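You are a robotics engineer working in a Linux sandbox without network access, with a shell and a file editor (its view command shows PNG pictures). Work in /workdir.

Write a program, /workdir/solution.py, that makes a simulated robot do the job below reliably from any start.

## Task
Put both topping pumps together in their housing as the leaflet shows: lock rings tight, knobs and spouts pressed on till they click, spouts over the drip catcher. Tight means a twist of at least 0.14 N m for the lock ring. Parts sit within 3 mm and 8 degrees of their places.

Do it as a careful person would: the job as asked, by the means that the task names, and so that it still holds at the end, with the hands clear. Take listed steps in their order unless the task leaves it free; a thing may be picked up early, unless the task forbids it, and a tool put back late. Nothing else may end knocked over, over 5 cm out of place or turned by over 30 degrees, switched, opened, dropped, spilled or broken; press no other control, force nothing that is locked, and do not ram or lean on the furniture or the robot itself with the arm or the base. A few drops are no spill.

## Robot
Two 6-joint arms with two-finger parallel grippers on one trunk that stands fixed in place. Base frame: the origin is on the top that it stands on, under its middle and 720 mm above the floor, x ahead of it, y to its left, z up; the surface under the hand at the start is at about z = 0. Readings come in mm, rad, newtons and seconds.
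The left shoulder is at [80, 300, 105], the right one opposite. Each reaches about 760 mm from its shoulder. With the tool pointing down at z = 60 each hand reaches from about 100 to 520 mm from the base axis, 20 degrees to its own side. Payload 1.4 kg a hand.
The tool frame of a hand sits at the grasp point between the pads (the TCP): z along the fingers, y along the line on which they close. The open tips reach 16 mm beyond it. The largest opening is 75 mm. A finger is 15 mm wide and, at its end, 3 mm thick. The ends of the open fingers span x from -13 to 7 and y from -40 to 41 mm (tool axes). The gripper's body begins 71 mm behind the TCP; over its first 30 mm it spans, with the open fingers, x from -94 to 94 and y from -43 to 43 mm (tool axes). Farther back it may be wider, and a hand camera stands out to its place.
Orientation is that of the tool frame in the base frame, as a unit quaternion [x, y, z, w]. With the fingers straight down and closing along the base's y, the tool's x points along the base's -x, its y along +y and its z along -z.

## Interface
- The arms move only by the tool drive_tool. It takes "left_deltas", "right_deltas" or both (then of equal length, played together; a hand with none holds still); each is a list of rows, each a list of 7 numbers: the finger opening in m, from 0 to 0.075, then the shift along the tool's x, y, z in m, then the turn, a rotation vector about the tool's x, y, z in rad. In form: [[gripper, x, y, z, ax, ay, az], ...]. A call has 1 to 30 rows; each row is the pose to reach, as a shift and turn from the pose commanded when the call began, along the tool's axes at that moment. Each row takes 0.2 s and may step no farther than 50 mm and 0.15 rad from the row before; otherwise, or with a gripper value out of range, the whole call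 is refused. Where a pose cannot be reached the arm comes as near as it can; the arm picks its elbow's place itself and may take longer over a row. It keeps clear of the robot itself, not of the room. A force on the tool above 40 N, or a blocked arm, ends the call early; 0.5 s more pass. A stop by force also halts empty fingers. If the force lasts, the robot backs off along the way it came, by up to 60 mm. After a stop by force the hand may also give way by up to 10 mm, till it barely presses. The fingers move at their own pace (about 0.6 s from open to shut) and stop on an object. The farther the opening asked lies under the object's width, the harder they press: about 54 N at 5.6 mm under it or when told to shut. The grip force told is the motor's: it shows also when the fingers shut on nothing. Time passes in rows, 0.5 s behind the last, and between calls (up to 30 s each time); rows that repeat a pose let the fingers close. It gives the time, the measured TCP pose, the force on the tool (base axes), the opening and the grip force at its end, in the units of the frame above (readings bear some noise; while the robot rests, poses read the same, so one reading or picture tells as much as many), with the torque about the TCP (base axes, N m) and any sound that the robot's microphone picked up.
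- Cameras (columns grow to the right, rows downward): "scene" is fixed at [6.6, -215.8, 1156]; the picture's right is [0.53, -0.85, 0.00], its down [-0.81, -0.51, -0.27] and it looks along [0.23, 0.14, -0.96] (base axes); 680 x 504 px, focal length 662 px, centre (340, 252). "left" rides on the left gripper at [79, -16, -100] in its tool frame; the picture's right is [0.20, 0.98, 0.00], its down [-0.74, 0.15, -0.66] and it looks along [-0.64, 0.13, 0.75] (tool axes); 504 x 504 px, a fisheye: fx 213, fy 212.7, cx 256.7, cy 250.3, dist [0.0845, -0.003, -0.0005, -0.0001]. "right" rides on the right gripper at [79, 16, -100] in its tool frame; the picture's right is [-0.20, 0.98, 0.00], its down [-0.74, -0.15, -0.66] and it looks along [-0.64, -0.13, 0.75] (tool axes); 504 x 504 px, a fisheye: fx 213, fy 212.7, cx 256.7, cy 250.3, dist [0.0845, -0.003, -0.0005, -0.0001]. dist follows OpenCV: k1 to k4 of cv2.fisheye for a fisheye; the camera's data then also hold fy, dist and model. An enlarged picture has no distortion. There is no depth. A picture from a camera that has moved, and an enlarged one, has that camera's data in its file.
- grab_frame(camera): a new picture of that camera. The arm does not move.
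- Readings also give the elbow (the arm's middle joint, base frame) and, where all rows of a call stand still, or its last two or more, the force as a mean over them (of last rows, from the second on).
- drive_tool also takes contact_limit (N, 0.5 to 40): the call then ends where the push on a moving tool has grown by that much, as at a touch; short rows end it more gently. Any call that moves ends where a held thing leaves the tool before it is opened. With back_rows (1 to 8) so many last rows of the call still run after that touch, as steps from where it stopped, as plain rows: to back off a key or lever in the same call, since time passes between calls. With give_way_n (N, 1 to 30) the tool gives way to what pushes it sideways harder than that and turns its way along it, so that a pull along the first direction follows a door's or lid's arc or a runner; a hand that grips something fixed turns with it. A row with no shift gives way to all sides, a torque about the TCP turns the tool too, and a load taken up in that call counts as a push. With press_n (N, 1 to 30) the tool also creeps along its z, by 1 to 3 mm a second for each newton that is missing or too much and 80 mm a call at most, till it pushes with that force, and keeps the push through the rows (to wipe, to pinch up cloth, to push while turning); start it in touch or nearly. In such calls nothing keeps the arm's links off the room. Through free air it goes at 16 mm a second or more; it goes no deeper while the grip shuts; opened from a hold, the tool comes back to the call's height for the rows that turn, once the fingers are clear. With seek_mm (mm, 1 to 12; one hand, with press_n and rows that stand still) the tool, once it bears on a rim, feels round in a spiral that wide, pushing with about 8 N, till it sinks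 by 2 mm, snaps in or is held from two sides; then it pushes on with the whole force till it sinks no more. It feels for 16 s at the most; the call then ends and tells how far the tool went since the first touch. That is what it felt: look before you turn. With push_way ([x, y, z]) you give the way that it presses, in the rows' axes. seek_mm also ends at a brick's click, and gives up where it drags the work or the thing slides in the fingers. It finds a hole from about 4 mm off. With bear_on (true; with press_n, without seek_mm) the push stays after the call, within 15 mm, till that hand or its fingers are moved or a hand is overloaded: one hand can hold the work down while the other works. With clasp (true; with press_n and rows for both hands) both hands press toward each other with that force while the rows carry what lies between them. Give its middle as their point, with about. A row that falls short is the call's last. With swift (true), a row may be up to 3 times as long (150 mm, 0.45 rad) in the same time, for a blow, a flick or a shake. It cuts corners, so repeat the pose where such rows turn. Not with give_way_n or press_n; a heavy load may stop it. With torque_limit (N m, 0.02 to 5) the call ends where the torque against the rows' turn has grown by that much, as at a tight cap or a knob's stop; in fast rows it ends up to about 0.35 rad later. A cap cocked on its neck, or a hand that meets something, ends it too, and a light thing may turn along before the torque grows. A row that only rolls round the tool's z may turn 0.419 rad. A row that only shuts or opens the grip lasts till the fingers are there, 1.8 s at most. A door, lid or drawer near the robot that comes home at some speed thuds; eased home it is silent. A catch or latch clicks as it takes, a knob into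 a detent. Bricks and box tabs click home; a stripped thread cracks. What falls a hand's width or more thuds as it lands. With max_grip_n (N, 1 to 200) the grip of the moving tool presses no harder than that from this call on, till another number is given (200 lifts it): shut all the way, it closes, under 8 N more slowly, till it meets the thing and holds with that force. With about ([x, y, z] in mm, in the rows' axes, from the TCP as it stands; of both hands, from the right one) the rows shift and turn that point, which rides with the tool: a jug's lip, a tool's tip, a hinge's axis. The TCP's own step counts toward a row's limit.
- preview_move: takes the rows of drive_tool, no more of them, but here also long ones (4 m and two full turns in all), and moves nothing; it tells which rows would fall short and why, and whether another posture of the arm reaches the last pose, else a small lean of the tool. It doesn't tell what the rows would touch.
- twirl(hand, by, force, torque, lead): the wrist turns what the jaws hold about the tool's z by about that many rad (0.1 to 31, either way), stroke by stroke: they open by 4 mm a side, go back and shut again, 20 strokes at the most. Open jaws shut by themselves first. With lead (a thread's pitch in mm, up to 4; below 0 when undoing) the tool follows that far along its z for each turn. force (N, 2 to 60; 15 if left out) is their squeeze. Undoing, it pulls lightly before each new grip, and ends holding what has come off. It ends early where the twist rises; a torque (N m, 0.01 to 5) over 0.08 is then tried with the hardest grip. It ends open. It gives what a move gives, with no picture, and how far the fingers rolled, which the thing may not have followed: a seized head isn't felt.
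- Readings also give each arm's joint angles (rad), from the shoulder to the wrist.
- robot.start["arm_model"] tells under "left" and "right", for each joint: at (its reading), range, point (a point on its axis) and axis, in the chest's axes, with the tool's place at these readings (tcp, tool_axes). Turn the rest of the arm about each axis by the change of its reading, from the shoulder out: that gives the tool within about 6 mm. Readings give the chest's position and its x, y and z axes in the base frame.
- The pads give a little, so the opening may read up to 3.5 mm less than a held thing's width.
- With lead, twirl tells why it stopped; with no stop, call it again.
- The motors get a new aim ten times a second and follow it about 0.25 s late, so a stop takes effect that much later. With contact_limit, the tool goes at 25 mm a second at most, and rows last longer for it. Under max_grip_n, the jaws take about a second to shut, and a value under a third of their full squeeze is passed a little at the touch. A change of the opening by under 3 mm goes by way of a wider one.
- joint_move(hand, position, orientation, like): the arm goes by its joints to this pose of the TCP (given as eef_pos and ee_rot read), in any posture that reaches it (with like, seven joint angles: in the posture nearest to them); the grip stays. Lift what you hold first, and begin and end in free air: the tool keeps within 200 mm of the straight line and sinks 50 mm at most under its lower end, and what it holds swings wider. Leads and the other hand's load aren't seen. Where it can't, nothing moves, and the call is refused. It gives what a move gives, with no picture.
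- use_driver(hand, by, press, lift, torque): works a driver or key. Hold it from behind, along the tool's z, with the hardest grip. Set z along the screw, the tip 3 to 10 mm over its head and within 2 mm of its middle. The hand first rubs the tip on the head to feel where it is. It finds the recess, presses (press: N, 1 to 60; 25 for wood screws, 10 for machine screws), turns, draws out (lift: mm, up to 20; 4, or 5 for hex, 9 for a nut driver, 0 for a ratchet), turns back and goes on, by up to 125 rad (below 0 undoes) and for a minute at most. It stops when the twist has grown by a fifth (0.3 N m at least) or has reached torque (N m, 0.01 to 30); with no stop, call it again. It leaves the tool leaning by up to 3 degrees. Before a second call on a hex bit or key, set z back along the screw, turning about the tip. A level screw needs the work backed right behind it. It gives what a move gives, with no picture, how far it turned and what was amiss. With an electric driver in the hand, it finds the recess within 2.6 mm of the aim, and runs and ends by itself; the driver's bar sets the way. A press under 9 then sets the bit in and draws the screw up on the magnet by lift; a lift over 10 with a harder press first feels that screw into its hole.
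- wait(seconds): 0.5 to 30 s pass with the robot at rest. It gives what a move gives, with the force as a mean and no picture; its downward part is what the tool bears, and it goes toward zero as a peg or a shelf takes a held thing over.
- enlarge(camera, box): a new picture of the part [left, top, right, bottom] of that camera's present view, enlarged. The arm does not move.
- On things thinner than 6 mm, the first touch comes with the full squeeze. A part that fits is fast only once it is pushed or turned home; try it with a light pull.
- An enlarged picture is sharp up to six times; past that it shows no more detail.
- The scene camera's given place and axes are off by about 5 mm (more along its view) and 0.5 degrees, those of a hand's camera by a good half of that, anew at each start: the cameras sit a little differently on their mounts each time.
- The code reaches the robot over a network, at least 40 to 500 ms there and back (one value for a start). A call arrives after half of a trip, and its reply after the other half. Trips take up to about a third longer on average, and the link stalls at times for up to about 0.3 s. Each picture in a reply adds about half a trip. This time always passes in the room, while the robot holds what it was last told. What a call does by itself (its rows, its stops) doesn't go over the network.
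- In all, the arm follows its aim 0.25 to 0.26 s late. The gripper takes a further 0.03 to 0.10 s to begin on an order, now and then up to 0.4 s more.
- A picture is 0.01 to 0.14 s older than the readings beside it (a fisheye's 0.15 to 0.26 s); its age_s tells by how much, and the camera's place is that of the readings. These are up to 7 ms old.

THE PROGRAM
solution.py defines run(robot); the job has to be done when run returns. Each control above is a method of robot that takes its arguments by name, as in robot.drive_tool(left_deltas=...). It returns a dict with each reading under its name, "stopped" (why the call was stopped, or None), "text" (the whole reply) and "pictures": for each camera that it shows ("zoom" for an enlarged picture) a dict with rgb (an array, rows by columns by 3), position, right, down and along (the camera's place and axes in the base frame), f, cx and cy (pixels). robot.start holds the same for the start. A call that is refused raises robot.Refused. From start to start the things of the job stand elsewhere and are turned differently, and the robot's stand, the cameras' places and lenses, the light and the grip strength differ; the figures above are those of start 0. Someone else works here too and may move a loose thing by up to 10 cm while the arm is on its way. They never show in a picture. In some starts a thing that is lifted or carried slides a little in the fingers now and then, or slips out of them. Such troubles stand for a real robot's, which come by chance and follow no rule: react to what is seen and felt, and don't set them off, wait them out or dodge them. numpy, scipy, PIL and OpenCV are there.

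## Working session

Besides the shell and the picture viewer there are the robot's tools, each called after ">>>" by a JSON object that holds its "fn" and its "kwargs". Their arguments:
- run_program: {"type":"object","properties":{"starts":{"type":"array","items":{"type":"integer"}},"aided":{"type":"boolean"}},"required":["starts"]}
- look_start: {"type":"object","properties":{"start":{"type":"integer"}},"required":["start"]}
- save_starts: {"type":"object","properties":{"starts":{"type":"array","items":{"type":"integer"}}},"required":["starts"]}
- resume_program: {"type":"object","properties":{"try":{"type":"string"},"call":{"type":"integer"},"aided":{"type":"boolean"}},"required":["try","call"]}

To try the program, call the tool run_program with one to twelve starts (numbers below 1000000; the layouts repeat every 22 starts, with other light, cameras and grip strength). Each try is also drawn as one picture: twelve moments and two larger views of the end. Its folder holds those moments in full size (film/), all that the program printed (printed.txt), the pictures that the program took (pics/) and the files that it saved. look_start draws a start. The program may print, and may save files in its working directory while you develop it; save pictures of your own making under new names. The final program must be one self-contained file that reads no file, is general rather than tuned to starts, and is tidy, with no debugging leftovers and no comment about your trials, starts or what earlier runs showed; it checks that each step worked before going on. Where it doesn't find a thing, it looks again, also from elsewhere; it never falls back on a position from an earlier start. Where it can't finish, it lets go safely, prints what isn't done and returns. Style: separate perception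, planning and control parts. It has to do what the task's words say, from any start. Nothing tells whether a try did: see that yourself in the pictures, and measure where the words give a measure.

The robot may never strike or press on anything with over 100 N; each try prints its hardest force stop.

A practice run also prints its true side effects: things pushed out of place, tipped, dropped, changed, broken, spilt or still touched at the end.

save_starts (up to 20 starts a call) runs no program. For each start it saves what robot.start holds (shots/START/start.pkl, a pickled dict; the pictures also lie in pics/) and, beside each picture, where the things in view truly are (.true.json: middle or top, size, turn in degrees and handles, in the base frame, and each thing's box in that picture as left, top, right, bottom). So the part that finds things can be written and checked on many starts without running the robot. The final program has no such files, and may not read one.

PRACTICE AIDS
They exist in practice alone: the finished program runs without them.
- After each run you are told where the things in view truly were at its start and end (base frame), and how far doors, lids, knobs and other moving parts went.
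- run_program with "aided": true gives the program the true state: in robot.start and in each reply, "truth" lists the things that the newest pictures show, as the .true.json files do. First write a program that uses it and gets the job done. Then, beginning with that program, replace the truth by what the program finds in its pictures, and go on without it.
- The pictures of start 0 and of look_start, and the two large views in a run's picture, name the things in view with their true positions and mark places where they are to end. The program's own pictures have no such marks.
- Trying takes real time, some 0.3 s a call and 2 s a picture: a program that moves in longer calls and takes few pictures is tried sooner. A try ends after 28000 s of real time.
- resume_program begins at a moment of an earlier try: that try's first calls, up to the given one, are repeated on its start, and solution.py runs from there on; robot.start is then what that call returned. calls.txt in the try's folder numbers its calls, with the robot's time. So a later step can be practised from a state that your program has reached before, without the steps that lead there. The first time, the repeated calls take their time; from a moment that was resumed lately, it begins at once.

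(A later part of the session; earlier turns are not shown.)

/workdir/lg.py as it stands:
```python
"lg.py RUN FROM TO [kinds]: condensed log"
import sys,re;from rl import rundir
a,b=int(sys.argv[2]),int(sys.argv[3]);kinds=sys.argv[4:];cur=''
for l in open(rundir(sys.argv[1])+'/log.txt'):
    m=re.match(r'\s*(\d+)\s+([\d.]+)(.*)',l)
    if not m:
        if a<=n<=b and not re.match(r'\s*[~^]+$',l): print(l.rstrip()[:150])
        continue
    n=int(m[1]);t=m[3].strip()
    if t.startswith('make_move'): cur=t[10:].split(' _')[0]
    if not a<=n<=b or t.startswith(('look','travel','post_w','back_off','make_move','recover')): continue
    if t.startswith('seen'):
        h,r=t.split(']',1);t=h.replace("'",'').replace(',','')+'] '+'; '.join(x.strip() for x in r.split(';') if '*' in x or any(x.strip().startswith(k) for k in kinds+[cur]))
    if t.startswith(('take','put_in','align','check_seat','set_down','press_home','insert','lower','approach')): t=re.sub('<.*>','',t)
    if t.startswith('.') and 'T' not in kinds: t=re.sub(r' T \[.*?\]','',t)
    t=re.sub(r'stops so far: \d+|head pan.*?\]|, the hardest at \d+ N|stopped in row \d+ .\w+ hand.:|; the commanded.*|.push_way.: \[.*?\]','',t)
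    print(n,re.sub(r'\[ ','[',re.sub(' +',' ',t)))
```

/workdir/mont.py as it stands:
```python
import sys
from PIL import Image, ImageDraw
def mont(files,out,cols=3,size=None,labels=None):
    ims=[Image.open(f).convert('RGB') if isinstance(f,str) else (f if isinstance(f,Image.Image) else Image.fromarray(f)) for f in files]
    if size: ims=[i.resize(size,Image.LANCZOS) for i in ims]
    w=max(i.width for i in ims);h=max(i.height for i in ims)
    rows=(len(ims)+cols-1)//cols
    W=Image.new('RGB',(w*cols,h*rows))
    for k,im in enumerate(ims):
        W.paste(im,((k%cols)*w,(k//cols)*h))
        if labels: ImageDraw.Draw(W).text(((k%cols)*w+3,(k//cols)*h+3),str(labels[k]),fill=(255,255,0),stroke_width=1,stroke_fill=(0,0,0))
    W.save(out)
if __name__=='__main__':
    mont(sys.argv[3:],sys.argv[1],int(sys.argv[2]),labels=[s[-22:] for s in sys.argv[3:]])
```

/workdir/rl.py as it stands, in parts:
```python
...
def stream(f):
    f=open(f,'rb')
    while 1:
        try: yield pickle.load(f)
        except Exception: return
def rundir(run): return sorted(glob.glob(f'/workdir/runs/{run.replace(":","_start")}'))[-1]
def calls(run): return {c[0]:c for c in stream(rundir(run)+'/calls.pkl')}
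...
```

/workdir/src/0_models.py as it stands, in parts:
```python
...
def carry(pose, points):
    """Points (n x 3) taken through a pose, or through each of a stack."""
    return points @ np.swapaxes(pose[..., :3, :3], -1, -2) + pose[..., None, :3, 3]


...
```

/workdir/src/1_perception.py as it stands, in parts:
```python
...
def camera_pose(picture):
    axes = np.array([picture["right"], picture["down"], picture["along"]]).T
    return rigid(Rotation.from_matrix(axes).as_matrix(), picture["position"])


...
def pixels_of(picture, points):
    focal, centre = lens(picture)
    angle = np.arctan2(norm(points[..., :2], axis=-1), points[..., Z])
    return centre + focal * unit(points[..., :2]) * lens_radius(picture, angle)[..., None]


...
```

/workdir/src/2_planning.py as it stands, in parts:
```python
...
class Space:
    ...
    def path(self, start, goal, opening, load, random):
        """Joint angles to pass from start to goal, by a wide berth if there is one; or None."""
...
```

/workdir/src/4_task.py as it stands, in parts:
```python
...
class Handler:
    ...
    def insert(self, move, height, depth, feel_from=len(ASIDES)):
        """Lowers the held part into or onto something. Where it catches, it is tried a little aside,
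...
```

View /tmp/m.png

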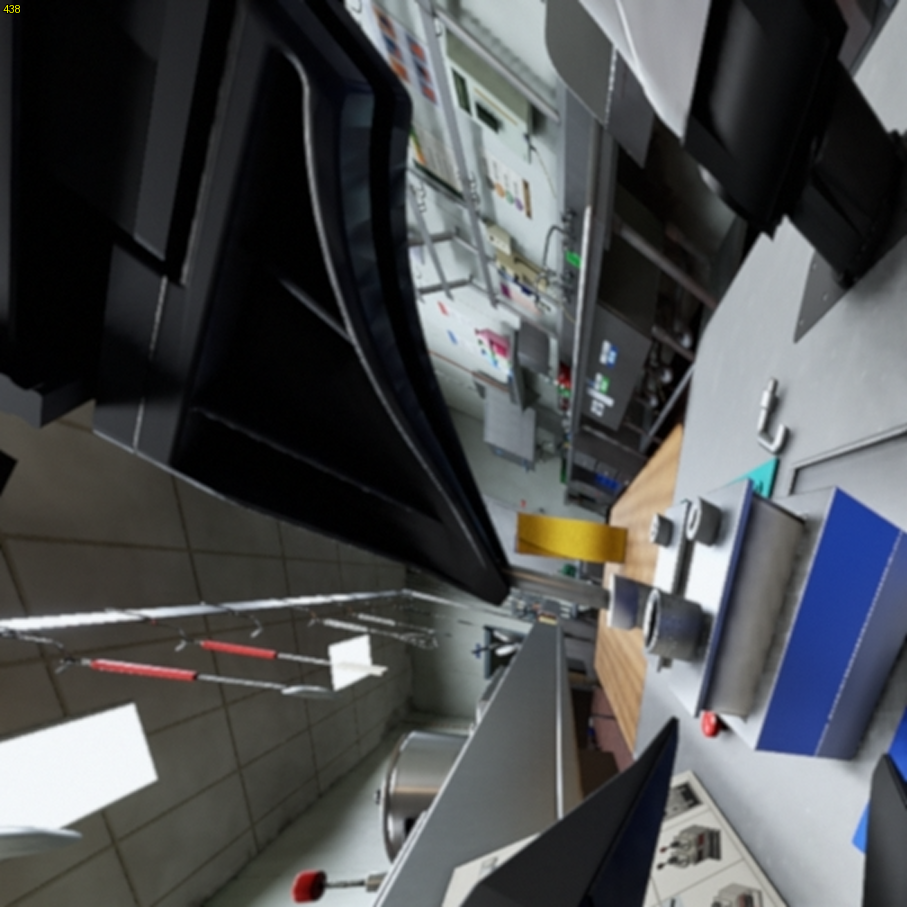

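```bash
cd /workdir; sed -n 75,430p src/1_perception.py
```

```text
def camera_pose(picture):
    axes = np.array([picture["right"], picture["down"], picture["along"]]).T
    return rigid(Rotation.from_matrix(axes).as_matrix(), picture["position"])


def lens_radius(picture, angle):
    """How far from the picture's centre, in focal lengths, a ray at this angle to the axis lands."""
    if picture.get("model") == "fisheye":
        return angle * (1 + sum(k * angle ** (2 * i + 2) for i, k in enumerate(picture["dist"])))
    return np.tan(np.minimum(angle, 1.5))


def lens(picture):
    return np.array([picture["f"], picture.get("fy", picture["f"])]), np.array([picture["cx"], picture["cy"]]) - 0.5


def pixels_of(picture, points):
    focal, centre = lens(picture)
    angle = np.arctan2(norm(points[..., :2], axis=-1), points[..., Z])
    return centre + focal * unit(points[..., :2]) * lens_radius(picture, angle)[..., None]


def rays_of(picture, pixels):
    focal, centre = lens(picture)
    plane, angles = (pixels - centre) / focal, np.linspace(0, 1.5, 1500)
    angle = np.interp(norm(plane, axis=-1), lens_radius(picture, angles), angles)[..., None]
    return np.concatenate([unit(plane) * np.sin(angle), np.cos(angle)], -1)


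def in_picture(picture, points, border=0):
    pixels = pixels_of(picture, points)
    inside = (pixels > border) & (pixels < np.array(picture["rgb"].shape[1::-1]) - 1 - border)
    return inside.all(-1) & (unit(points)[..., Z] > 0.45 + border / 250)


def unstretched(picture):
    """The picture as a stereographic fisheye would show it, so that a ball is round everywhere."""
    if picture.get("model") == "fisheye":
        return picture
    height, width = picture["rgb"].shape[:2]
    out = dict(picture, model="fisheye", dist=[1 / 12, 1 / 120])
    outline = pixels_of(out, rays_of(picture, np.mgrid[0:width:9j, 0:height:9j].reshape(2, -1).T))
    out["cx"], out["cy"] = [picture["cx"], picture["cy"]] - outline.min(0)
    grid = np.stack(np.meshgrid(*[np.arange(int(n)) for n in np.ptp(outline, axis=0)]), -1)
    out["rgb"] = cv2.remap(picture["rgb"], pixels_of(picture, rays_of(out, grid)).astype("f4"), None,
                           cv2.INTER_CUBIC, borderMode=cv2.BORDER_REPLICATE)
    return out


class View:
    """One picture: its marks as rays, and where the camera stood."""

    def __init__(self, number, camera, picture, detector, joints, opening):
        self.number, self.camera, self.picture = number, camera, picture
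        self.joints, self.opening = joints, opening
        self.given = self.pose = camera_pose(picture)
        self.own = np.zeros(6)   # what the calibration leaves unexplained, in standard deviations
        self.matches = {}        # thing -> (its marks, their sightings)
        round_picture = unstretched(picture)
        mark, pixel, error, scale, trust = detector.find(round_picture["rgb"])
        seen = np.zeros(len(mark), SIGHTING)
        seen["mark"], seen["view"], seen["trust"], seen["ray"] = mark, number, trust, rays_of(round_picture, pixel)
        pixel_angle = (1 + seen["ray"][:, Z]) / 2 / picture["f"]
        seen["blur"], seen["range"] = 1.6 * error * pixel_angle / np.sqrt(trust), scale / pixel_angle
        self.seen = seen[in_picture(picture, seen["ray"], 4)]

    def sightings(self, of=None):
        """In base axes: the marks that no thing accounts for, and those of the given one."""
        free = np.ones(len(self.seen), bool)
        for thing, (_, sightings) in self.matches.items():
            free[sightings] = thing is of
        return placed(self.seen[free], self.pose)

    def covers(self, point):
        return in_picture(self.picture, carry(inv(self.pose), point[None]), 15)[0]


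def placed(sightings, pose):
    sightings = sightings.copy()
    sightings["origin"], sightings["ray"] = carry(pose, sightings["origin"]), sightings["ray"] @ pose[:3, :3].T
    return sightings


def agreement(points, sightings, slack):
    """From 0 to 1: how well each point lies on its sighting's ray, at the distance that its size suggests."""
    offset = points - sightings["origin"]
    along = np.maximum(np.einsum("...i,...i", offset, sightings["ray"]), 1)
    aside = (np.einsum("...i,...i", offset, offset) - along ** 2) / (slack ** 2 + (2 * sightings["blur"] * along) ** 2)
    amiss = (np.log(along / sightings["range"]) / RANGE_DOUBT[sightings["mark"]]) ** 2
    return np.exp(-0.5 * np.minimum(aside + amiss ** 2, 60))


def lever(offsets):
    """How points at these offsets move under a small step of their frame (n x 3 x 6)."""
    return np.concatenate([np.broadcast_to(np.eye(3), (len(offsets), 3, 3)), np.cross(offsets[:, None], np.eye(3))], -1)


def ray_errors(points, sightings, slack=0.0):
    """The matrices that weigh a point's distance from its ray, less for strays, and those distances."""
    offset, ray = points - sightings["origin"], sightings["ray"]
    spread = np.sqrt((sightings["blur"] * norm(offset, axis=1)) ** 2 + 0.25 ** 2 + slack ** 2)
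    weigh = (np.eye(3) - ray[:, :, None] * ray[:, None]) / spread[:, None, None]
    weigh /= np.sqrt(1 + ((weigh @ offset[..., None]) ** 2).sum(1, keepdims=True) / 5)
    return weigh, (weigh @ offset[..., None])[..., 0]


def best_pairs(points, marks, sightings, slack):
    """Points and sightings that are each other's best match, and how well they agree."""
    if not len(sightings) or not len(points):
        return np.zeros(0, int), np.zeros(0, int), np.zeros(0)
    table = agreement(points[:, None], sightings, slack) * (marks[:, None] == sightings["mark"])
    merit = table * np.sqrt(sightings["trust"])
    i, j = np.nonzero((table > 0.05) & (merit == merit.max(0)) & (merit == merit.max(1, keepdims=True)))
    return i, j, table[i, j]


def fit_pose(shape, pose, sightings, prior, slacks=(8, 8, 5, 3, 2, 1.5, 1.5)):
    """Fits a thing to sightings, with prior(pose) giving further equations. Gives the pose and each mark's support."""
    sightings = sightings[np.isin(sightings["mark"], shape.mark_ids)]
    by_view = [sightings[sightings["view"] == view] for view in np.unique(sightings["view"])]
    for slack in slacks:
        points, (rows, values), support = carry(pose, shape.marks), prior(pose), np.zeros(len(shape.marks))
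        for seen in by_view:
            i, j, agree = best_pairs(points, shape.mark_ids, seen, slack)
            weigh, error = ray_errors(points[i], seen[j], (slack - 1.5) / 3)
            rows = np.vstack([rows, (weigh @ lever(points[i] - pose[:3, 3])).reshape(-1, 6)])
            values = np.r_[values, -error.ravel()]
            support[i] += agree * seen["trust"][j]
        pose = nudged(pose, np.linalg.solve(rows.T @ rows + np.diag([1e-3] * 3 + [2] * 3), rows.T @ values))
    return pose, support


def near_to(expected, spread):
    """The prior that a pose lies within the given spreads of the expected one."""
    return lambda pose: (np.diag(1 / np.array(spread)), step_between(pose, expected) / spread)


def gripped(tool, in_hand):
    """The prior of a held part: it sits in the fingers as before, unless it is clearly seen to have slid."""
    def prior(pose):
        implied = pose @ inv(in_hand)
        error = to_step(inv(tool) @ implied)
        rows = np.kron(np.eye(2), tool[:3, :3].T) @ np.vstack([lever((implied - pose)[None, :3, 3])[0], np.eye(6)[3:]])
        spread = np.hypot([1.6, 1, 1.6, 0.015, 0.045, 0.02], error / 2)
        return rows / spread[:, None], -error / spread
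    return prior


def slips(in_hand):
    """A part's pose in the fingers, and those into which it may have pivoted on the pads or rolled between them."""
    axes = [np.eye(3)[Y]] + [axis for axis in in_hand[:3, Y:3].T if abs(axis[Y]) < 0.3]
    turns = [0 * UP] + [angle * axis for axis in axes for angle in (0.25, -0.25, 0.5, -0.5, 0.8, -0.8)]
    return shift(z=8) @ to_pose(np.c_[np.zeros((len(turns), 3)), turns]) @ shift(z=-8) @ in_hand


class SceneCamera:
    """How the fixed camera differs from its given place."""
    SPREAD = np.array([8, 8, 12, 0.012, 0.012, 0.012])

    def __init__(self):
        self.values = np.zeros(6)

    def pose(self, view, values, own):
        return view.given @ to_pose((values + 0.002 * own) * self.SPREAD)


class HandCamera:
    """How an arm and its camera differ from their readings."""
    SPREAD = np.array([[0.02, 0.02, 0.02, 0.04, 0.04, 0.04],       # each joint's zero,
                       [0.01, 0.01, 0.01, 0.01, 0.01, 0.01],       # the error that grows with its angle,
                       [0.0, 0.1, 0.1, 0.1, 0.1, 0.1],             # and its sag;
                       [3, 3, 3, 0.007, 0.007, 0.007],             # the seats of the camera,
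                       [5, 5, 4, 0.006, 0.006, 0.006]]             # of the shoulder,
                      + [[0.5] * 3 + [0.002] * 3] * 6)             # and of the other links and the tool
    PLAY = np.array([0.0015, 0.0015, 0.0015, 0.003, 0.003, 0.003])
    MIDDLE = np.array([0, 0.3, 1.5, 1.0, 0, 0])

    def __init__(self, hand, mount):
        self.hand, self.given_mount, self.values = hand, mount, np.zeros(self.SPREAD.size)

    def errors(self, values):
        return values.reshape(values.shape[:-1] + (-1, 6)) * self.SPREAD

    @property
    def mount(self):
        return self.given_mount @ to_pose(self.errors(self.values)[3])

    def links(self, joints, values=None, own=0):
        """Where the links and the tool truly are at these readings."""
        errors = self.errors(self.values if values is None else values)
        zero, growth, sag = np.moveaxis(errors[..., :3, :], -2, 0)
        true = joints + zero + growth * (joints - self.MIDDLE) + sag * self.burden(joints) + own * self.PLAY
        flaws = to_pose(errors[..., 4:, :].reshape(-1, 6)).reshape(errors.shape[:-2] + (7, 4, 4))
        return link_poses(self.hand, true, flaws)

    @staticmethod
    def burden(joints):
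        """The arm's own weight on each joint, to scale."""
        upper, fore, hand = np.moveaxis(np.cumsum(joints[..., 1:4], -1), -1, 0)
        wrist = np.sin(hand) * (0.5 + 0.5 * np.cos(joints[..., 4]))
        elbow = wrist + 3.5 * np.sin(fore - 0.24)
        return np.stack([0 * hand, (elbow + 6 * np.sin(upper)) / 80, elbow / 80, wrist / 10,
                         0.05 * np.cos(hand) * np.sin(joints[..., 4]), 0 * hand], -1)

    def pose(self, view, values, own):
        return self.links(view.joints, values, own)[-1] @ self.given_mount @ to_pose(self.errors(values)[..., 3, :])

    def fingertip_equations(self, view):
        """What the fingertips in a view tell about the camera's seat."""
        tips = np.outer([-1, 1], [0, view.opening / 2 + 1.2, 0]) + [0, 0, 16]
        seen = placed(view.seen, self.mount)
        i, j, _ = best_pairs(tips, np.full(2, MARKS.index("fingertip")), seen, 3)
        weigh, error = ray_errors(tips[i], seen[j], 1)
        rows = np.zeros((3 * len(i),) + self.SPREAD.shape)
        slopes = -weigh @ lever(tips[i] - self.mount[:3, 3]) @ np.kron(np.eye(2), self.mount[:3, :3])
        rows[:, 3] = slopes.reshape(-1, 6) * self.SPREAD[3]
        return rows.reshape(-1, self.SPREAD.size), -error.ravel()

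    def solve(self, tools):
        """The readings at which the tool truly has these poses."""
        joints = wanted = solve_joints(self.hand, tools)
        for _ in range(3):
            joints = joints + wanted - solve_joints(self.hand, self.links(joints)[-1])
        return joints


class Equations:
    """Normal equations in the steps of several unknowns, each known by a key."""

    def __init__(self, sizes):
        self.sizes, total = dict(sizes), sum(sizes.values())
        self.normal, self.pull = np.zeros((total, total)), np.zeros(total)

    def columns(self, keys):
        ends = dict(zip(self.sizes, np.cumsum(list(self.sizes.values()))))
        return np.concatenate([np.arange(ends[key] - self.sizes[key], ends[key]) for key in keys])

    def extended(self, keys):
        """A copy with a further pose among its unknowns for each key."""
        other, n = Equations(self.sizes | dict.fromkeys(keys, 6)), len(self.pull)
        other.normal[:n, :n], other.pull[:n] = self.normal, self.pull
        return other

    def add(self, keys, rows, values):
        columns = self.columns(keys)
        self.normal[np.ix_(columns, columns)] += rows.T @ rows
        self.pull[columns] += rows.T @ values

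    def eliminate(self, key):
        """Takes an unknown out, and keeps what it tells about the others."""
        gone, kept = self.columns([key]), self.columns([other for other in self.sizes if other is not key])
        tie = self.normal[np.ix_(gone, kept)]
        gain = np.linalg.solve(self.normal[np.ix_(gone, gone)] + 1e-4 * np.eye(6), tie).T
        self.normal, self.pull = self.normal[np.ix_(kept, kept)] - gain @ tie, self.pull[kept] - gain @ self.pull[gone]
        self.normal = (self.normal + self.normal.T) / 2
        del self.sizes[key]


class World:
    """All that the pictures have shown: where the things are, and where the cameras and hands truly were."""

    def __init__(self, mounts):
        self.detector = Detector()
        self.cameras = {"scene": SceneCamera(), **{hand: HandCamera(hand, mounts[hand]) for hand in HANDS}}
        self.doubt = {name: np.eye(len(camera.values)) for name, camera in self.cameras.items()}
        self.memory = Equations({name: len(camera.values) for name, camera in self.cameras.items()})
        self.things, self.views = [], []
        self.count = self.last_loss = 0   # the number of views so far, and when a thing was last lost
        self.random = np.random.default_rng(0)

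    def all(self, kind):
        return [thing for thing in self.things if thing.kind == kind]

    def missing(self):
        return [kind for kind, shape in SHAPES.items() if len(self.all(kind)) < shape.count]

    def add_view(self, camera, picture, joints=None, opening=None):
        view = View(self.count, camera, picture, self.detector, joints, opening)
        self.count += 1
        self.views.append(view)
        self.register(view)
        return view

    def remember(self, keep=0):
        """Boils all but the newest views down to equations."""
        while len(self.views) > keep:
            view = self.views.pop(0)
            self.memory = self.memory.extended([view])
            self.add_equations(self.memory, view, 0.3)
            self.memory.eliminate(view)

    def loosen(self, thing, pose=None, spread=None, since=None):
        """The thing has moved, or may have: earlier pictures no longer hold it. Without a spread it rests."""
        self.memory.add([thing], *self.prior(thing)(thing.pose))
        self.memory.eliminate(thing)
        self.memory = self.memory.extended([thing])
        thing.pose = thing.pose if pose is None else pose
        thing.belief = spread and (thing.pose, spread)
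        thing.since = self.count if since is None else since
        for view in self.views:
            view.matches.pop(thing, None)

    def admit(self, thing):
        self.things.append(thing)
        self.memory = self.memory.extended([thing])

    def forget(self, thing):
        self.loosen(thing)
        self.memory.eliminate(thing)
        self.things.remove(thing)
        self.last_loss = self.count

    def shelves(self):
        """The surfaces above the table that a part may lie on: each a pose and a solid."""
        return ([(board.pose, board.shape.solids[0]) for board in self.all("left board") + self.all("right board")]
                + [(body.pose, body.shape.solids[1]) for body in self.all("body") if body.fitted])

    def floor(self, points):
        """The height of what is under each point."""
        height = np.zeros(points.shape[:-1])
        for pose, solid in self.shelves():
            over = (abs(carry(inv(pose), points)[..., :2] - solid[:2]) < solid[3:5]).all(-1)
            height[over] = pose[Z, 3] + solid[Z] + solid[3 + Z]
        return height

    def resting(self, shape):
        """The prior of a loose thing: it touches what is under it, and mostly rests in one of its usual ways."""
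        def prior(pose):
            hull = carry(pose, shape.hull)
            foot = hull[hull[:, Z] < hull[:, Z].min() + 1]
            floors = self.floor(np.vstack([foot + (x, y, 0) for x in (-4, 4) for y in (-4, 4)])) * (not shape.flat)
            drops = floors - foot[:, Z].mean()
            rows = np.vstack([lever(foot - pose[:3, 3]).mean(0)[Z], np.eye(6)[3:5]])
            values = np.r_[drops[abs(drops).argmin()], np.cross(shape.nearest_rest(pose), UP)[:2]]
            astride = np.ptp(self.floor(hull[hull[:, Z] < hull[:, Z].min() + 14])) > 0
            tilt = 1e-4 if len(shape.marks) == 1 else np.hypot(0.12 if astride else 0.008, norm(values[1:]) / 1.8)
            spread = np.array([0.02, 1e-4, 1e-4] if shape.flat else [np.hypot(0.5, min(values[0], 0) / 1.8), tilt, tilt])
            return rows / spread[:, None], values / spread
        return prior

    def prior(self, thing):
        return near_to(*thing.belief) if thing.belief else self.resting(thing.shape)

    def landmarks(self, view):
        """The marks of all things that stood still since this view: owners, numbers, kinds of mark, places."""
        things = [thing for thing in self.things if thing.since <= view.number and not thing.hand]
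        return (np.array([thing for thing in things for _ in thing.shape.marks], object),
                np.array([i for thing in things for i in range(len(thing.shape.marks))], int),
                np.array([mark for thing in things for mark in thing.shape.mark_ids], int),
                np.vstack([carry(thing.pose, thing.shape.marks) for thing in things] + [np.zeros((0, 3))]))

    def locate(self, view):
        """Sets a view's pose from the calibration; gives its slopes by the shared and the view's own values."""
        camera = self.cameras[view.camera]
        values = np.r_[camera.values, view.own]
        values = np.vstack([values, values + 1e-4 * np.eye(len(values))])
```

```bash
cd /workdir; sed -n 431,690p src/1_perception.py
```

```text
        poses = camera.pose(view, values[:, :-6], values[:, -6:])
        view.pose = poses[0]
        return step_between(poses[0], poses[1:]).T / 1e-4

    def register(self, view):
        """Matches a view's marks to the known things, however unsure the camera's pose still is."""
        view.own, view.matches = np.zeros(6), {}
        slopes = self.locate(view)
        doubt = slopes[:, :-6] @ self.doubt[view.camera] @ slopes[:, :-6].T + 2 * slopes[:, -6:] @ slopes[:, -6:].T
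        doubt += np.diag([1] * 3 + [1e-5] * 3)
        _, _, marks, points = self.landmarks(view)
        seen = view.sightings()
        i, j = np.nonzero(marks[:, None] == seen["mark"])
        levers = lever(points[i] - view.pose[:3, 3])
        near = agreement(points[i], seen[j], 1.3 * np.sqrt(np.einsum("nij,jk,nik->n", levers, doubt, levers))) > 0.1
        points, seen, levers = points[i[near]], seen[j[near]], levers[near]
        if len(points) < 3:
            return
        weigh, error = ray_errors(points, seen, 1e3)
        rows = weigh @ levers
        normal, pull = 3e5 * np.swapaxes(rows, 1, 2) @ rows, 3e5 * np.einsum("nij,ni->nj", rows, error)
        picks = self.random.choice(len(points), (400, 3), p=seen["trust"] / seen["trust"].sum())
        steps = np.linalg.solve(normal[picks].sum(1) + inv(doubt), pull[picks].sum(1)[..., None])[..., 0]
        steps[0] = 0
        poses = nudged(view.pose, steps)
        votes = agreement(carry(view.pose @ inv(poses), points), seen, 2.5) @ seen["trust"]
        view.pose = poses[np.argmax(votes - 0.1 * ((steps @ inv(doubt)) * steps).sum(1))]
        self.match(view, 3)
        view.own = np.linalg.lstsq(slopes[:, -6:], step_between(poses[0], view.pose))[0]

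    def match(self, view, slack=1.5):
        owners, numbers, marks, points = self.landmarks(view)
        i, j, _ = best_pairs(points, marks, placed(view.seen, view.pose), slack)
        view.matches = {thing: (numbers[i][owners[i] == thing], j[owners[i] == thing])
                        for thing in dict.fromkeys(owners[i])}

    def adjust(self, rounds=3):
        """Bundle adjustment of the things, the calibration and each view, matching the marks anew each round."""
        for slack in np.linspace(1, 0, rounds):
            system = self.memory.extended(self.views)
            for name, camera in self.cameras.items():
                system.add([name], np.eye(len(camera.values)), -camera.values)
            for thing in self.things:
                system.add([thing], np.diag([0.01] * 3 + [1] * 3), np.zeros(6))
                if thing.shape.symmetry == 0:
                    system.add([thing], np.r_[0, 0, 0, 1e3 * thing.pose[:3, Z]][None], np.zeros(1))
                if not thing.hand:
                    system.add([thing], *self.prior(thing)(thing.pose))
            for view in self.views:
                self.add_equations(system, view, slack)
            doubt = inv(system.normal)
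            step = doubt @ system.pull
            self.memory.pull -= self.memory.normal @ step[:len(self.memory.pull)]
            for name, camera in self.cameras.items():
                columns = system.columns([name])
                camera.values, self.doubt[name] = camera.values + step[columns], doubt[np.ix_(columns, columns)]
            for thing in self.things:
                thing.pose = nudged(thing.pose, step[system.columns([thing])])
            for view in self.views:
                view.own = view.own + step[system.columns([view])]
                self.locate(view)
                self.match(view, 1.5 + slack)

    def add_equations(self, system, view, slack):
        """A view's equations in its camera's values, its own, and the steps of the things that it shows."""
        system.add([view], np.eye(6), -view.own)
        if view.opening is not None:
            system.add([view.camera], *self.cameras[view.camera].fingertip_equations(view))
        if not view.matches:
            return
        slopes = self.locate(view)
        points = [carry(thing.pose, thing.shape.marks[i]) for thing, (i, _) in view.matches.items()]
        seen = placed(view.seen[np.concatenate([j for _, j in view.matches.values()])], view.pose)
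        weigh, error = ray_errors(np.vstack(points), seen, slack)
        by_thing = block_diag(*[lever(p - thing.pose[:3, 3]).reshape(-1, 6) for p, thing in zip(points, view.matches)])
        rows = np.concatenate([-lever(np.vstack(points) - view.pose[:3, 3]) @ slopes,
                               by_thing.reshape(len(seen), 3, -1)], -1)
        system.add([view.camera, view, *view.matches], (weigh @ rows).reshape(3 * len(seen), -1), -error.ravel())

    def propose(self, kind, sightings):
        """The best place for a loose thing of this kind among these sightings, and its support."""
        shape, best, to_beat = SHAPES[kind], (None, 0.0), 0.0
        clear = sightings[np.isin(sightings["mark"], shape.mark_ids) & (sightings["trust"] > 0.2)]
        for pose in rough_poses(kind, clear)[:4]:
            pose, support = fit_pose(shape, pose, sightings, self.resting(shape))
            varied = (support > 0.25).sum() >= min(len(support), 5 if len(support) > 8 else 3)
            merit = np.sqrt(1 + 3 * support).sum()
            if kind in LOOKALIKE and fit_pose(SHAPES[LOOKALIKE[kind]], pose, sightings, self.resting(shape))[1][0] > support[0]:
                continue
            if varied and support.sum() > enough_support(shape) and merit > to_beat and not self.occupied(shape, pose):
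                best, to_beat = (pose, support.sum()), 1.02 * merit
        return best

    def hints(self, kind):
        """Up to three places where stray marks of a kind of thing gather."""
        seen = sightings_in(self.views)
        seen = seen[np.isin(seen["mark"], SHAPES[kind].mark_ids) & (seen["ray"][:, Z] < -0.2)]
        spots, found = np.array([at_height(sighting, 25.0)[0] for sighting in seen]).reshape(-1, 3), []
        votes = agreement(spots[:, None], seen, 30) @ seen["trust"] * on_table(spots)
        while len(found) < 3 and votes.max(initial=0) > 0.6:
            found.append(spots[votes.argmax()])
            votes *= norm(spots - found[-1], axis=1) > 110
        return found

    def occupied(self, shape, pose):
        """Whether a thing with this pose would lie within one of another kind."""
        middle = carry(pose, shape.middle[None])
        return any(solid_distance(carry(inv(other.pose), middle), other.shape.solids)[0] < (other.shape.radius < 80)
                   for other in self.things if other.shape is not shape and not (shape.flat or other.shape.flat))

    def discover(self, views, kinds=SHAPES):
        """Adds the things that are still missing, as far as these views show them."""
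        for kind in kinds:
            while kind in self.missing():
                pose, _ = self.propose(kind, sightings_in(views))
                if pose is None:
                    break
                self.admit(Thing(kind, pose, views[0].number))
                for view in views:
                    self.match(view, 3)

    def revise(self, views):
        """Follows the things that these views show somewhere else than before. Gives them."""
        moved = []
        for thing in self.things:
            if thing.fitted or thing.hand or not any(view.covers(thing.middle) for view in views):
                continue
            seen = sightings_in(views, thing)
            seen = seen[norm(np.cross(thing.middle - seen["origin"], seen["ray"]), axis=1) < 140 + 2 * thing.shape.radius]
            to_beat = 1.5 * support_for(thing, views) + 0.3
            if seen["trust"] @ np.isin(seen["mark"], thing.shape.mark_ids) < to_beat:
                continue
            pose, support = self.propose(thing.kind, seen)
            if support > to_beat and norm(carry(pose, thing.shape.middle[None]) - thing.middle) < 140 + thing.shape.radius:
                motion = pose @ inv(thing.pose)
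                for part in self.things:
                    if part.fitted and thing.kind == "housing":
                        self.loosen(part, motion @ part.pose, SEATED, views[0].number)
                self.loosen(thing, pose, since=views[0].number)
                moved.append(thing)
                for view in views:
                    self.match(view, 3)
        return moved

    def follow(self, part, views, guesses):
        """Fits a part that isn't on the table. Gives each mark's support.

        Each guess is a pose and a prior; the first is the expected one."""
        seen = sightings_in(views, part)
        part.pose, best = fit_pose(part.shape, guesses[0][0], seen, guesses[0][1], (4, 4, 3, 2, 1.5, 1.5))
        to_beat = 1.3 * best.sum() + 0.8
        for pose, prior in guesses:
            pose, support = fit_pose(part.shape, pose, seen, prior, FAR_SLACKS)
            if support.sum() > to_beat:
                part.pose, best, to_beat = pose, support, 1.1 * support.sum()
        for view in views:
            i, j, _ = best_pairs(carry(part.pose, part.shape.marks), part.shape.mark_ids, placed(view.seen, view.pose), 3)
            if part.hand:
                view.seen = np.delete(view.seen, j)
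            self.match(view)
        return best

    def astray(self, part, seat, play, views, evidence):
        """The pose of a part that these views show off its seat with so much evidence, or None."""
        shape, seen = part.shape, sightings_in(views, part)
        seen = seen[norm(np.cross(part.middle - seen["origin"], seen["ray"]), axis=1) < 250]
        seated = fit_pose(shape, seat, seen, near_to(seat, np.array(SEATED) / 10), (0.6 * play,))[1].sum()
        near, near_support = fit_pose(shape, seat, seen, near_to(seat, ADRIFT), FAR_SLACKS)
        for pose, support in sorted([(near, near_support.sum() + 0.3), self.propose(part.kind, seen)], key=lambda p: -p[1]):
            if support > 1.6 * seated + evidence:
                return pose
        return None


LOOKALIKE = {"brown knob": "red knob", "red knob": "brown knob"}
FAR_SLACKS = (20, 20, 14, 10, 8, 5, 3, 2, 1.5, 1.5)
# How far a part in the housing may be from where it is expected: three shifts and three turns.
SEATED = (1.5, 1.5, 1.0, 0.01, 0.01, 0.02)
SCREWED = (1.5, 1.5, 3.0, 0.01, 0.01, 0.02)
SWIVELLING = (1.5, 1.5, 1.0, 0.01, 0.01, 0.5)
ADRIFT = (5.0, 5.0, 5.0, 0.1, 0.1, 0.1)


def sightings_in(views, of=None):
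    return np.concatenate([view.sightings(of) for view in views] + [np.zeros(0, SIGHTING)])


def support_for(thing, views):
    """About how many of its marks these views show where they should be."""
    support = 0.0
    for view in views:
        seen = view.sightings(thing)
        _, j, agree = best_pairs(carry(thing.pose, thing.shape.marks), thing.shape.mark_ids, seen, 1.5)
        support += agree @ seen["trust"][j]
    return support


def at_height(sighting, heights):
    return sighting["origin"] + np.outer((heights - sighting["origin"][Z]) / sighting["ray"][Z], sighting["ray"])


def enough_support(shape):
    return min(0.65 * len(shape.marks), 2.2)


def on_table(points):
    return (points[..., X] > -150) & (points[..., X] < 700) & (abs(points[..., Y]) < 900)


def rough_poses(kind, sightings):
    """Poses of a thing for which many of these sightings vote, the best first."""
    shape, (turns, odds) = SHAPES[kind], trial_turns(kind)
    marks = carry(turns, shape.marks)
    heights = marks[..., Z] - carry(turns, shape.hull)[..., Z].min(1, keepdims=True)
    seeds, trials = sightings[sightings["ray"][:, Z] < -0.1], []
    rank = 3 * seeds["trust"] - seeds["ray"][:, Z]
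    for _ in range(min(len(seeds), 9)):
        seed = seeds[rank.argmax()]
        rank[rank.argmax()] = -np.inf
        rank -= 0.5 * (seeds["mark"] == seed["mark"])
        ray = at_height(seed, np.arange(0, 270, 3.0))
        others = sightings[(sightings["mark"] == seed["mark"]) & (sightings["view"] != seed["view"])]
        crossing = ray[(agreement(ray[:, None], others, 3) @ others["trust"]).argmax(), Z]
        near = sightings[norm(np.cross(ray[::20, None] - sightings["origin"], sightings["ray"]), axis=2).min(0)
                         < 2 * shape.radius + 30]
        i, j = np.nonzero(shape.mark_ids[:, None] == near["mark"])
        groups = np.flatnonzero(np.diff(i, prepend=-1) | np.diff(near["view"][j], prepend=-1))
        for k in np.flatnonzero(shape.mark_ids == seed["mark"]):
            for height in (heights[:, k] + 3, np.maximum(heights[:, k], crossing)):
                origins = at_height(seed, height) - marks[:, k]
                agree = agreement(marks[:, i] + origins[:, None], near[j], 4 + shape.radius / 12)
                votes = np.maximum.reduceat(agree * near["trust"][j], groups, axis=1).sum(1) * odds * on_table(origins)
                trials.append((votes.max(), shift(*origins[votes.argmax()]) @ turns[votes.argmax()]))
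    poses = []
    for votes, pose in sorted(trials, key=lambda trial: -trial[0]):
        points = carry(pose, shape.marks)
        new = all(norm(points[:, None] - carry(other, shape.marks), axis=2).min(1).max() > 6 for other in poses)
        if new and votes > 0.4 * enough_support(shape):
            poses.append(pose)
    return poses


@cache
def trial_turns(kind):
    """Orientations to try for a thing, and how much each is to be expected."""
    shape = SHAPES[kind]
    ups = list(shape.rests)
    if len(shape.marks) == 1:
        return np.eye(4)[None], np.ones(1)
    if not shape.flat:
        ups += [(turn(Z, side) @ turn(Y, tilt))[:3, Z] for tilt in (0.1, 0.45, 0.9, 1.35, 1.8, 2.25)
                for side in np.arange(1 if shape.symmetry == 0 else 10) * PI / 5]
    turns = turn(Z, np.arange(24) * PI / 12) @ np.array([levelling(up) for up in ups])[:, None]
    odds = [0.65 if i >= len(shape.rests) else 1 if up[Z] == ups[0][Z] else 0.8 for i, up in enumerate(ups)]
    return turns.reshape(-1, 4, 4), np.repeat(odds, 24)
```

```bash
cd /workdir; python3 lg.py 021:136 543 575 plunger | cut -c1-170; python3 lg.py 021:136 1045 1090 plunger | cut -c1-170; cat t_near.py; grep -n "scale\|ppm" synth.py | head
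```

```text
543 seen [s23 l18 r27] *plunger [1.5 -4.4 1. ] 1/5; ring [-2. 2.3 0.8] 0/0; brown knob [-1.2 3.5 -0.4] 4/0
543 check_seat body -1 _
543 plan <plunger right from [364. -173. 193.] to [265. -65. 8.] w8.8 g[1.1 -1. 68.9] gz[-0.4 -0. -0.9] tilt 27/26> 1.4s
544 . l 8 [391.4 21. 102.9] F [1.8 -1.5 0. ] w 75.1
544 set_down 
545 . r 12 [263.2 -42.8 129.2] F [0.3 -1.4 -0.4] w 0.0 the held thing left the tool
545 SETBACK the held thing left the tool
546 . r 1 [263.3 -42.8 129.2] F [-0.2 -0.1 0.3] w 20.0
547 . r 6 [238. -41.2 175.9] F [0.4 -0.2 -0.4] w 20.0
547 search plunger _
547 inspect [238.1 -58.2 17.3]
548 . l 6 [285.2 89.4 119.3] F [0.4 -0.3 -1.2] w 75.1
552 seen [s3 r14 l29 l32] ring [-2. 2.3 0.8] 0/0; brown knob [-1.2 3.5 -0.4] 4/0; spout [-0.1 15.1 21.9] 104/115
552 inspect [238.1 -58.2 17.3]
553 . r 19 [135.5 -52.1 157.1] F [0.9 -1.8 -3.5] w 20.0
557 seen [s9 l29 r20 r33] ring [-2.1 2.4 0.7] 0/0; brown knob [-1.2 3.6 -0.4] 4/0; spout [-1.7 -0.1 3.8] 111/115
566 inspect [80 150 10]
567 . l 14 [208.7 143. 139.2] F [1. -0.8 -0.2] w 75.1
571 seen [s5 r9 l4 l23] ring [-2. 2.3 0.8] 0/0; brown knob [-1.2 3.6 -0.4] 4/0
571 inspect [310 -60 10]
572 . r 18 [385.9 -20.9 137.2] F [-0.5 -0.8 0.4] w 20.0
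1046 seen [s4 l6 r11 r22] brown knob [-0.9 3.5 -0.1] 4/0
1046 inspect [80 570 10]
1046 -> travel False
1046 -> travel False
1046 -> travel False
1047 . r 30 [241.1 419.8 185.8] F [2.5 6.6 -0.7] w 20.1
1048 . r 8 [192. 412.2 182.2] F [2. 8.6 -0.6] w 20.1
1050 seen [r0 r0] brown knob [-0.9 3.5 -0.1] 4/0
1050 inspect [80 -690 10]
1051 . r 30 [681.7 37.9 146.2] F [-2.9 -0.2 -0.1] w 20.1 the arm was blocked (hand on something outside)
1051 SETBACK the arm was blocked (hand on something outside)
1051 search plunger _
1051 inspect [241.6 -13.6 25. ]
1052 . r 10 [336.6 30.1 160.2] F [0.6 0.3 0.9] w 20.1 
1056 seen [s8 l15 r13 r15] brown knob [-0.9 3.5 -0.1] 4/0
1056 inspect [241.6 -13.6 25. ]
1057 . r 14 [219.2 -33.1 116.9] F [1.1 1.2 0.7] w 20.1 
1061 seen [s7 l9 r9 r14] brown knob [-0.9 3.5 -0.1] 4/0
1070 plan <plunger right from [244. -40. 40.] to [363. -170. 104.] w10.0 g[0. 0. 70.] gz[-0.7 0. -0.7] tilt 14/45> 0.4s
1070 -> travel False
1070 -> travel False
1070 -> travel False
1070 -> travel False
1070 -> travel False
1070 take 
1070 approach 
1071 . r 11 [261.3 -50.5 115.6] F [-0.9 -1.3 -0.5] w 36.9 
1072 seen [r19] brown knob [-0.9 3.4 -0. ] 4/0
1076 seen [s9 l13 r12 r19] brown knob [-0.9 3.4 -0. ] 4/0
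1077 . r 6 [256.1 -39.9 62. ] F [0. -0.5 0.9] w 36.9 
1078 seen [r10] brown knob [-0.9 3.4 -0. ] 4/0
1079 . r 4 [256.1 -41.4 56.8] F [0.4 1.5 -0.4] w 36.9 
1080 seen [r8] brown knob [-0.9 3.4 -0. ] 4/0
1081 . r 1 {'max_grip_n': 35} [256.9 -42.5 57.2] F [-0.7 -0.6 -0.4] w 0.0 
1082 . r 1 [256.4 -42. 57.3] F [0.4 -0.1 0.1] w 36.7 
1083 . r 6 [266.2 -60.3 106.3] F [-1.9 1. -1.1] w 36.7 
1086 seen [s9 l9 r15] brown knob [-0.9 3.4 -0. ] 4/0
1086 SETBACK the fingers missed the plunger
1086 SETBACK GIVEUP plunger
1086 plan <ring right from [350. -674. 9.] to [355. -273. 134.] w46.0 g[-3.4 0. 18.4] gz[0.3 0. -0.9] tilt 20/21> 0.3s
1086 -> travel False
1086 -> travel False
1086 -> travel False
1087 . l 30 [241.7 68.9 293.6] F [0.2 1. -0.4] w 75.1 
1088 . l 2 [261. 65.4 280.3] F [-1.1 -0.1 -1.8] w 75.1 
1088 take 
1088 approach 
1089 . r 25 [366.9 -666.2 80.1] F [0.2 -0.2 -0.3] w 73.1 
1090 seen [r4] brown knob [-0.9 3.4 -0. ] 4/0
"t_near.py RUN x y z [radius]: survey crops round a point, with sightings"
from t_survey import *
from mont import mont
def cached(run):
    f='/tmp/sv'+run.replace(':','_')+'.pkl'
    if not os.path.exists(f) or os.path.getmtime(f)<os.path.getmtime('/workdir/weights.txt'):
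        job,T=replay(run);pickle.dump((job.world,T),open(f,'wb'))
    return pickle.load(open(f,'rb'))
if __name__=='__main__':
  ims=[]
  for a in sys.argv[1:]:
    run,*p=a.split(',');p=np.array(p,float);w,T=cached(run);k=0
    for v in sorted(w.views,key=lambda v:norm(v.pose[:3,3]-p)/v.picture['f']):
        if v.covers(p) and k<8:
            k+=1;x=carry(inv(v.pose),p[None])[0];c=pixels_of(v.picture,x);s=norm(x)/v.picture['f']*1.5;im=cv2.warpAffine(v.picture['rgb'],np.c_[s*np.eye(2),110-s*c],(220,220),flags=cv2.INTER_CUBIC)
            for d,q in zip(v.seen,(pixels_of(v.picture,v.seen['ray'])-c)*s+110):
                if (abs(q-110)<75).all(): q=tuple(q.astype(int).tolist());cv2.circle(im,q,1,(0,255,0),-1);cv2.putText(im,f"{d['mark']}:{d['trust']*9.9:.0f}",q,0,.33,(255,0,255))
            ims.append(im)
  mont(ims,'/tmp/m.png',8)
```

```bash
cd /workdir; python3 rl.py 021:136 549 552 555 557 1053 1059 -n -s=1.1
```

```text
(no output)
```

View /tmp/m.png

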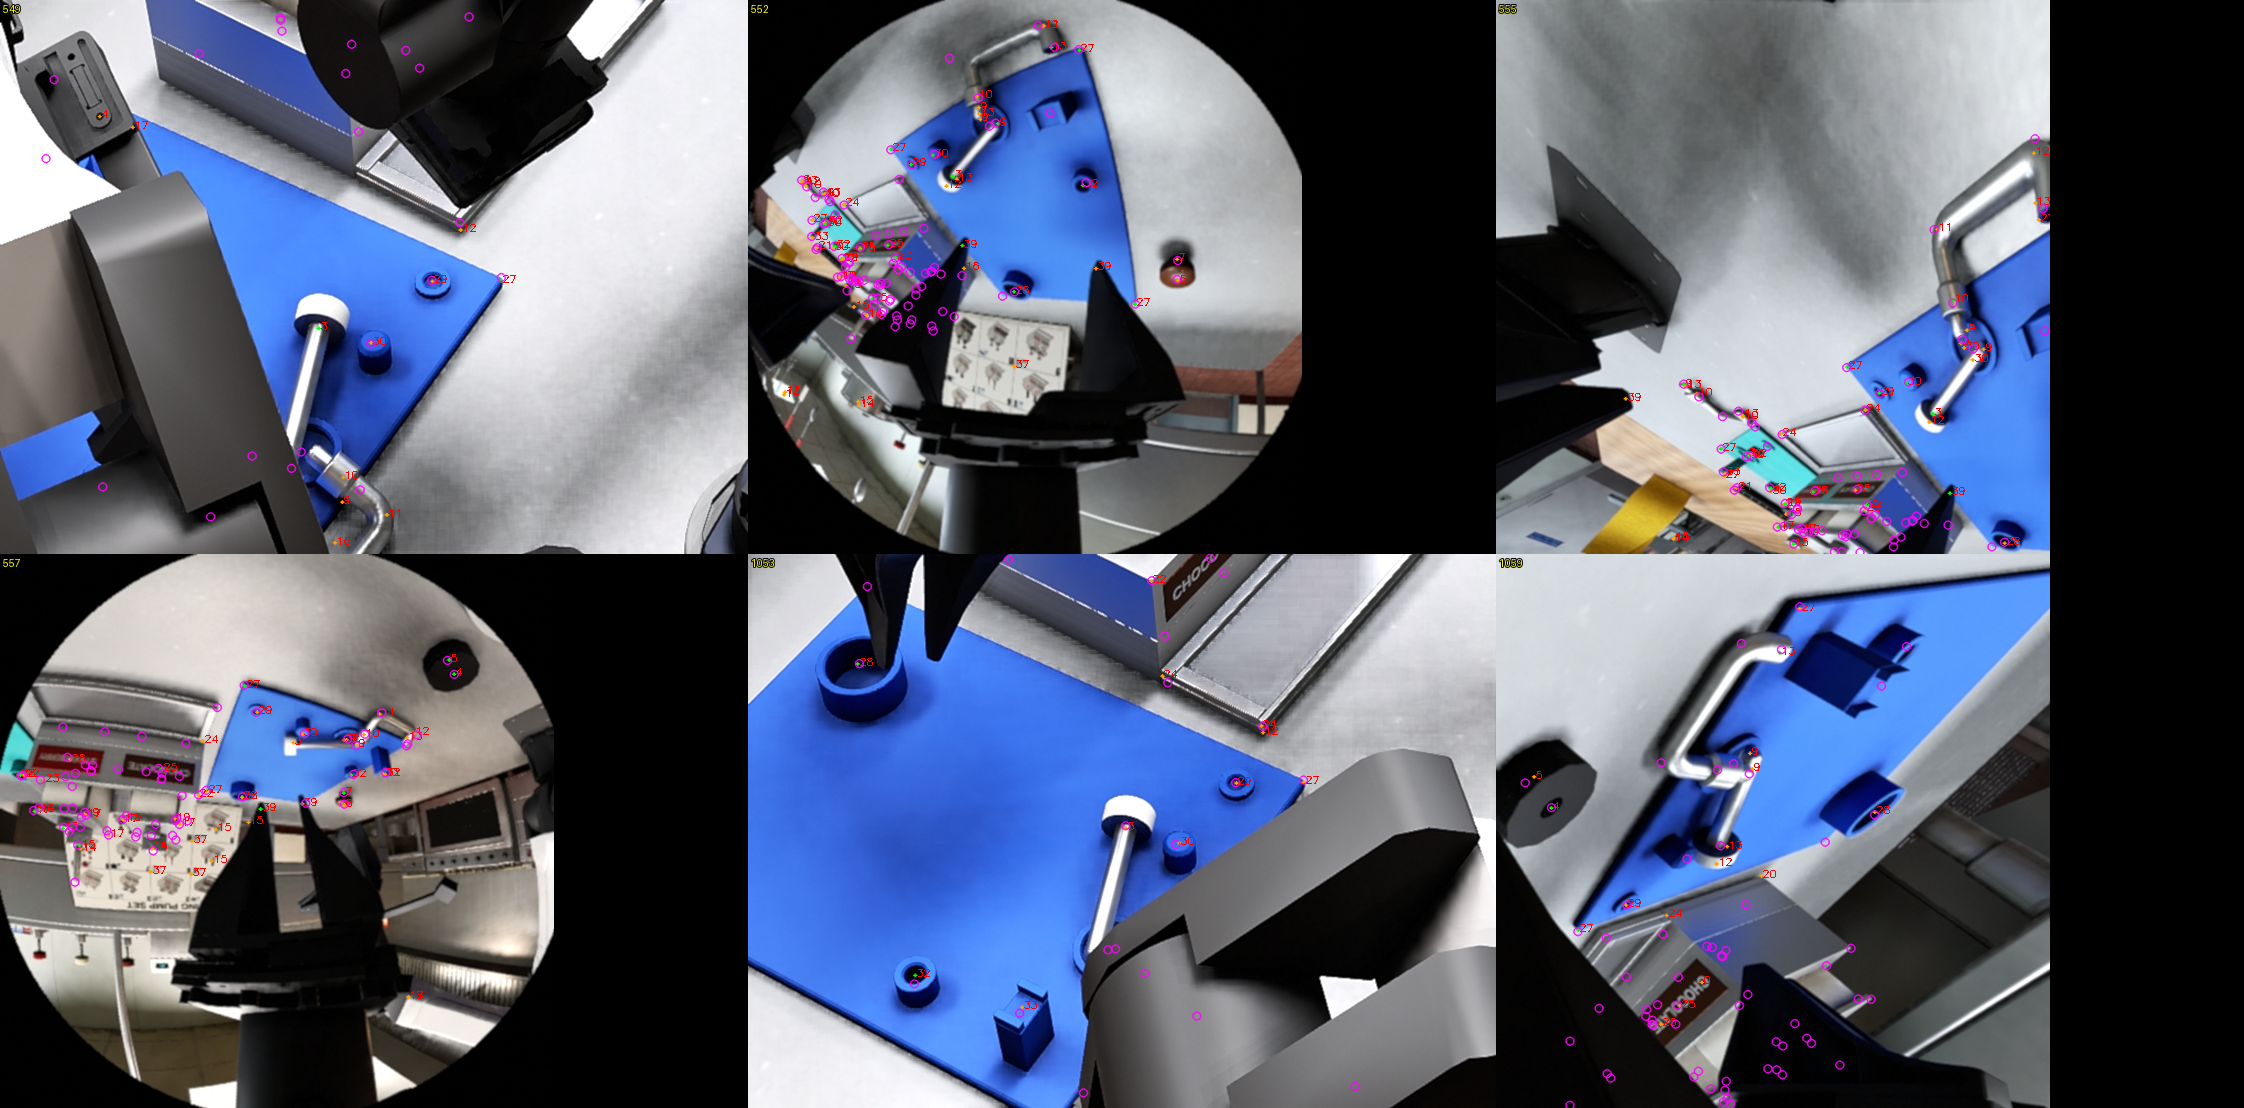

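```bash
cd /workdir; grep -h "END cpu" runs/021*/log.txt; ls -la --time-style=full-iso runs/021*/log.txt | cut -c30-; grep -h "plan <catcher" runs/021_start134/log.txt | cut -c1-200 | head -4; python3 lg.py 021:134 655 690 catcher | cut -c1-200 | head -50; python3 - <<'E'
import sys,glob,cv2;sys.path.insert(0,'/workdir')
from mont import mont
from rl import *
ims=[]
for r in ('021:136','021:132','021:134','021:140'):
    c=next(stream(rundir(r)+'/calls.pkl'));p=c[3]['pictures']['scene'];im=p['rgb'].copy()
    import sol
    for x in (600,700,800):
        for z in (0,150):
            P=sol.pixels_of(p,sol.carry(np.linalg.inv(sol.camera_pose(p)),np.array([[x,-700,z],[x,600,z]],float))).astype(int)
            cv2.line(im,tuple(P[0].tolist()),tuple(P[1].tolist()),(255,0,0) if z==0 else (0,0,255),1)
    ims.append(im)
mont(ims,'/tmp/m.png',2)
E
```

```text
 795 1181.6 END cpu 105.7662749 17
 680 1110.5 END cpu 130.75914436 16
1356 1764.1 END cpu 271.890570968 14
 871 1465.4 END cpu 118.684026662 17
07 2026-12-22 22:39:17.809763167 +0000 runs/021_start132/log.txt
98 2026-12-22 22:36:33.385757158 +0000 runs/021_start134/log.txt
93 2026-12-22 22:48:42.333783800 +0000 runs/021_start136/log.txt
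93 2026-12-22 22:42:01.157769138 +0000 runs/021_start140/log.txt
 627  958.0  plan <catcher right from [ 385. -253.    8.] to [238. 177.   9.] w39.0 g[ 0.  -4.1 22.8] gz[-0.  -0.2 -1. ] tilt 10/10> 0.4s
 637  977.5  plan <catcher right from [ 385. -253.    8.] to [238. 177.   9.] w38.2 g[ 0.  -5.1 23.4] gz[-0.  -0.2 -1. ] tilt 10/10> 0.2s
 639  992.4  plan <catcher right from [ 385. -253.    8.] to [238. 177.   9.] w38.2 g[ 0.  -5.1 23.4] gz[-0.  -0.2 -1. ] tilt 10/10> 0.2s
 641 1005.9  plan <catcher right from [ 385. -253.    8.] to [238. 177.   9.] w38.2 g[ 0.  -5.1 23.4] gz[-0.  -0.2 -1. ] tilt 10/10> 0.2s
657 seen [s44 l25 l30] *catcher [-0. -2.8 -1.3] 0/0
657 point_spout spout 1
657 inspect [269.3 126.3 146.1]
658 . l 5 [292. 268.1 297.8] F [-0.4 0.8 -1.5] w 34.5
661 seen [s40 l22 l36] *catcher [-0.2 -2.1 -2.9] 1/0
661 clear_hands
661 set_down 
662 . r 30 [374.7 -252.6 106.1] F [-1.5 -0.7 -1.3] w 38.2
663 . r 4 [380.2 -238.6 73.8] F [-0.1 0. -1.2] w 38.2
663 lower 45.0 -1.5
663 align 45.0
666 seen [s0 l2 r3] *catcher [1.4 -0.3 -0.1] 0/1
667 . r 3 [382.5 -237.7 70.1] F [0. -0.5 -1.1] w 38.2
670 seen [s0 l2 r2] *catcher [1.3 -0.2 0.4] 1/1
671 . r 8 [381.7 -238.3 49.1] F [-0.3 0.6 0.1] w 38.2
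672 . r 5 [381.8 -238.4 23.4] F [2.4 0.8 3.5] w 38.2
672 -> lower 1.2922408344903573
672 let_go catcher
673 . r 2 [381.4 -237.2 23.2] F [0.9 -0.6 1.2] w 38.2
674 . r 1 [381.5 -237.2 23.2] F [0.5 0.4 0.8] w 50.2
675 . r 6 [377.6 -228.6 73.2] F [-0.6 -0.1 -1. ] w 50.2
678 seen [s2 l6 r6] 
679 . l 15 [85.3 612.5 338.6] F [0.3 -1. -1.1] w 34.5
680 . r 26 [81.6 -613.7 335.1] F [0.9 -2.1 2.2] w 50.2
680 END cpu 130.75914436 16
```

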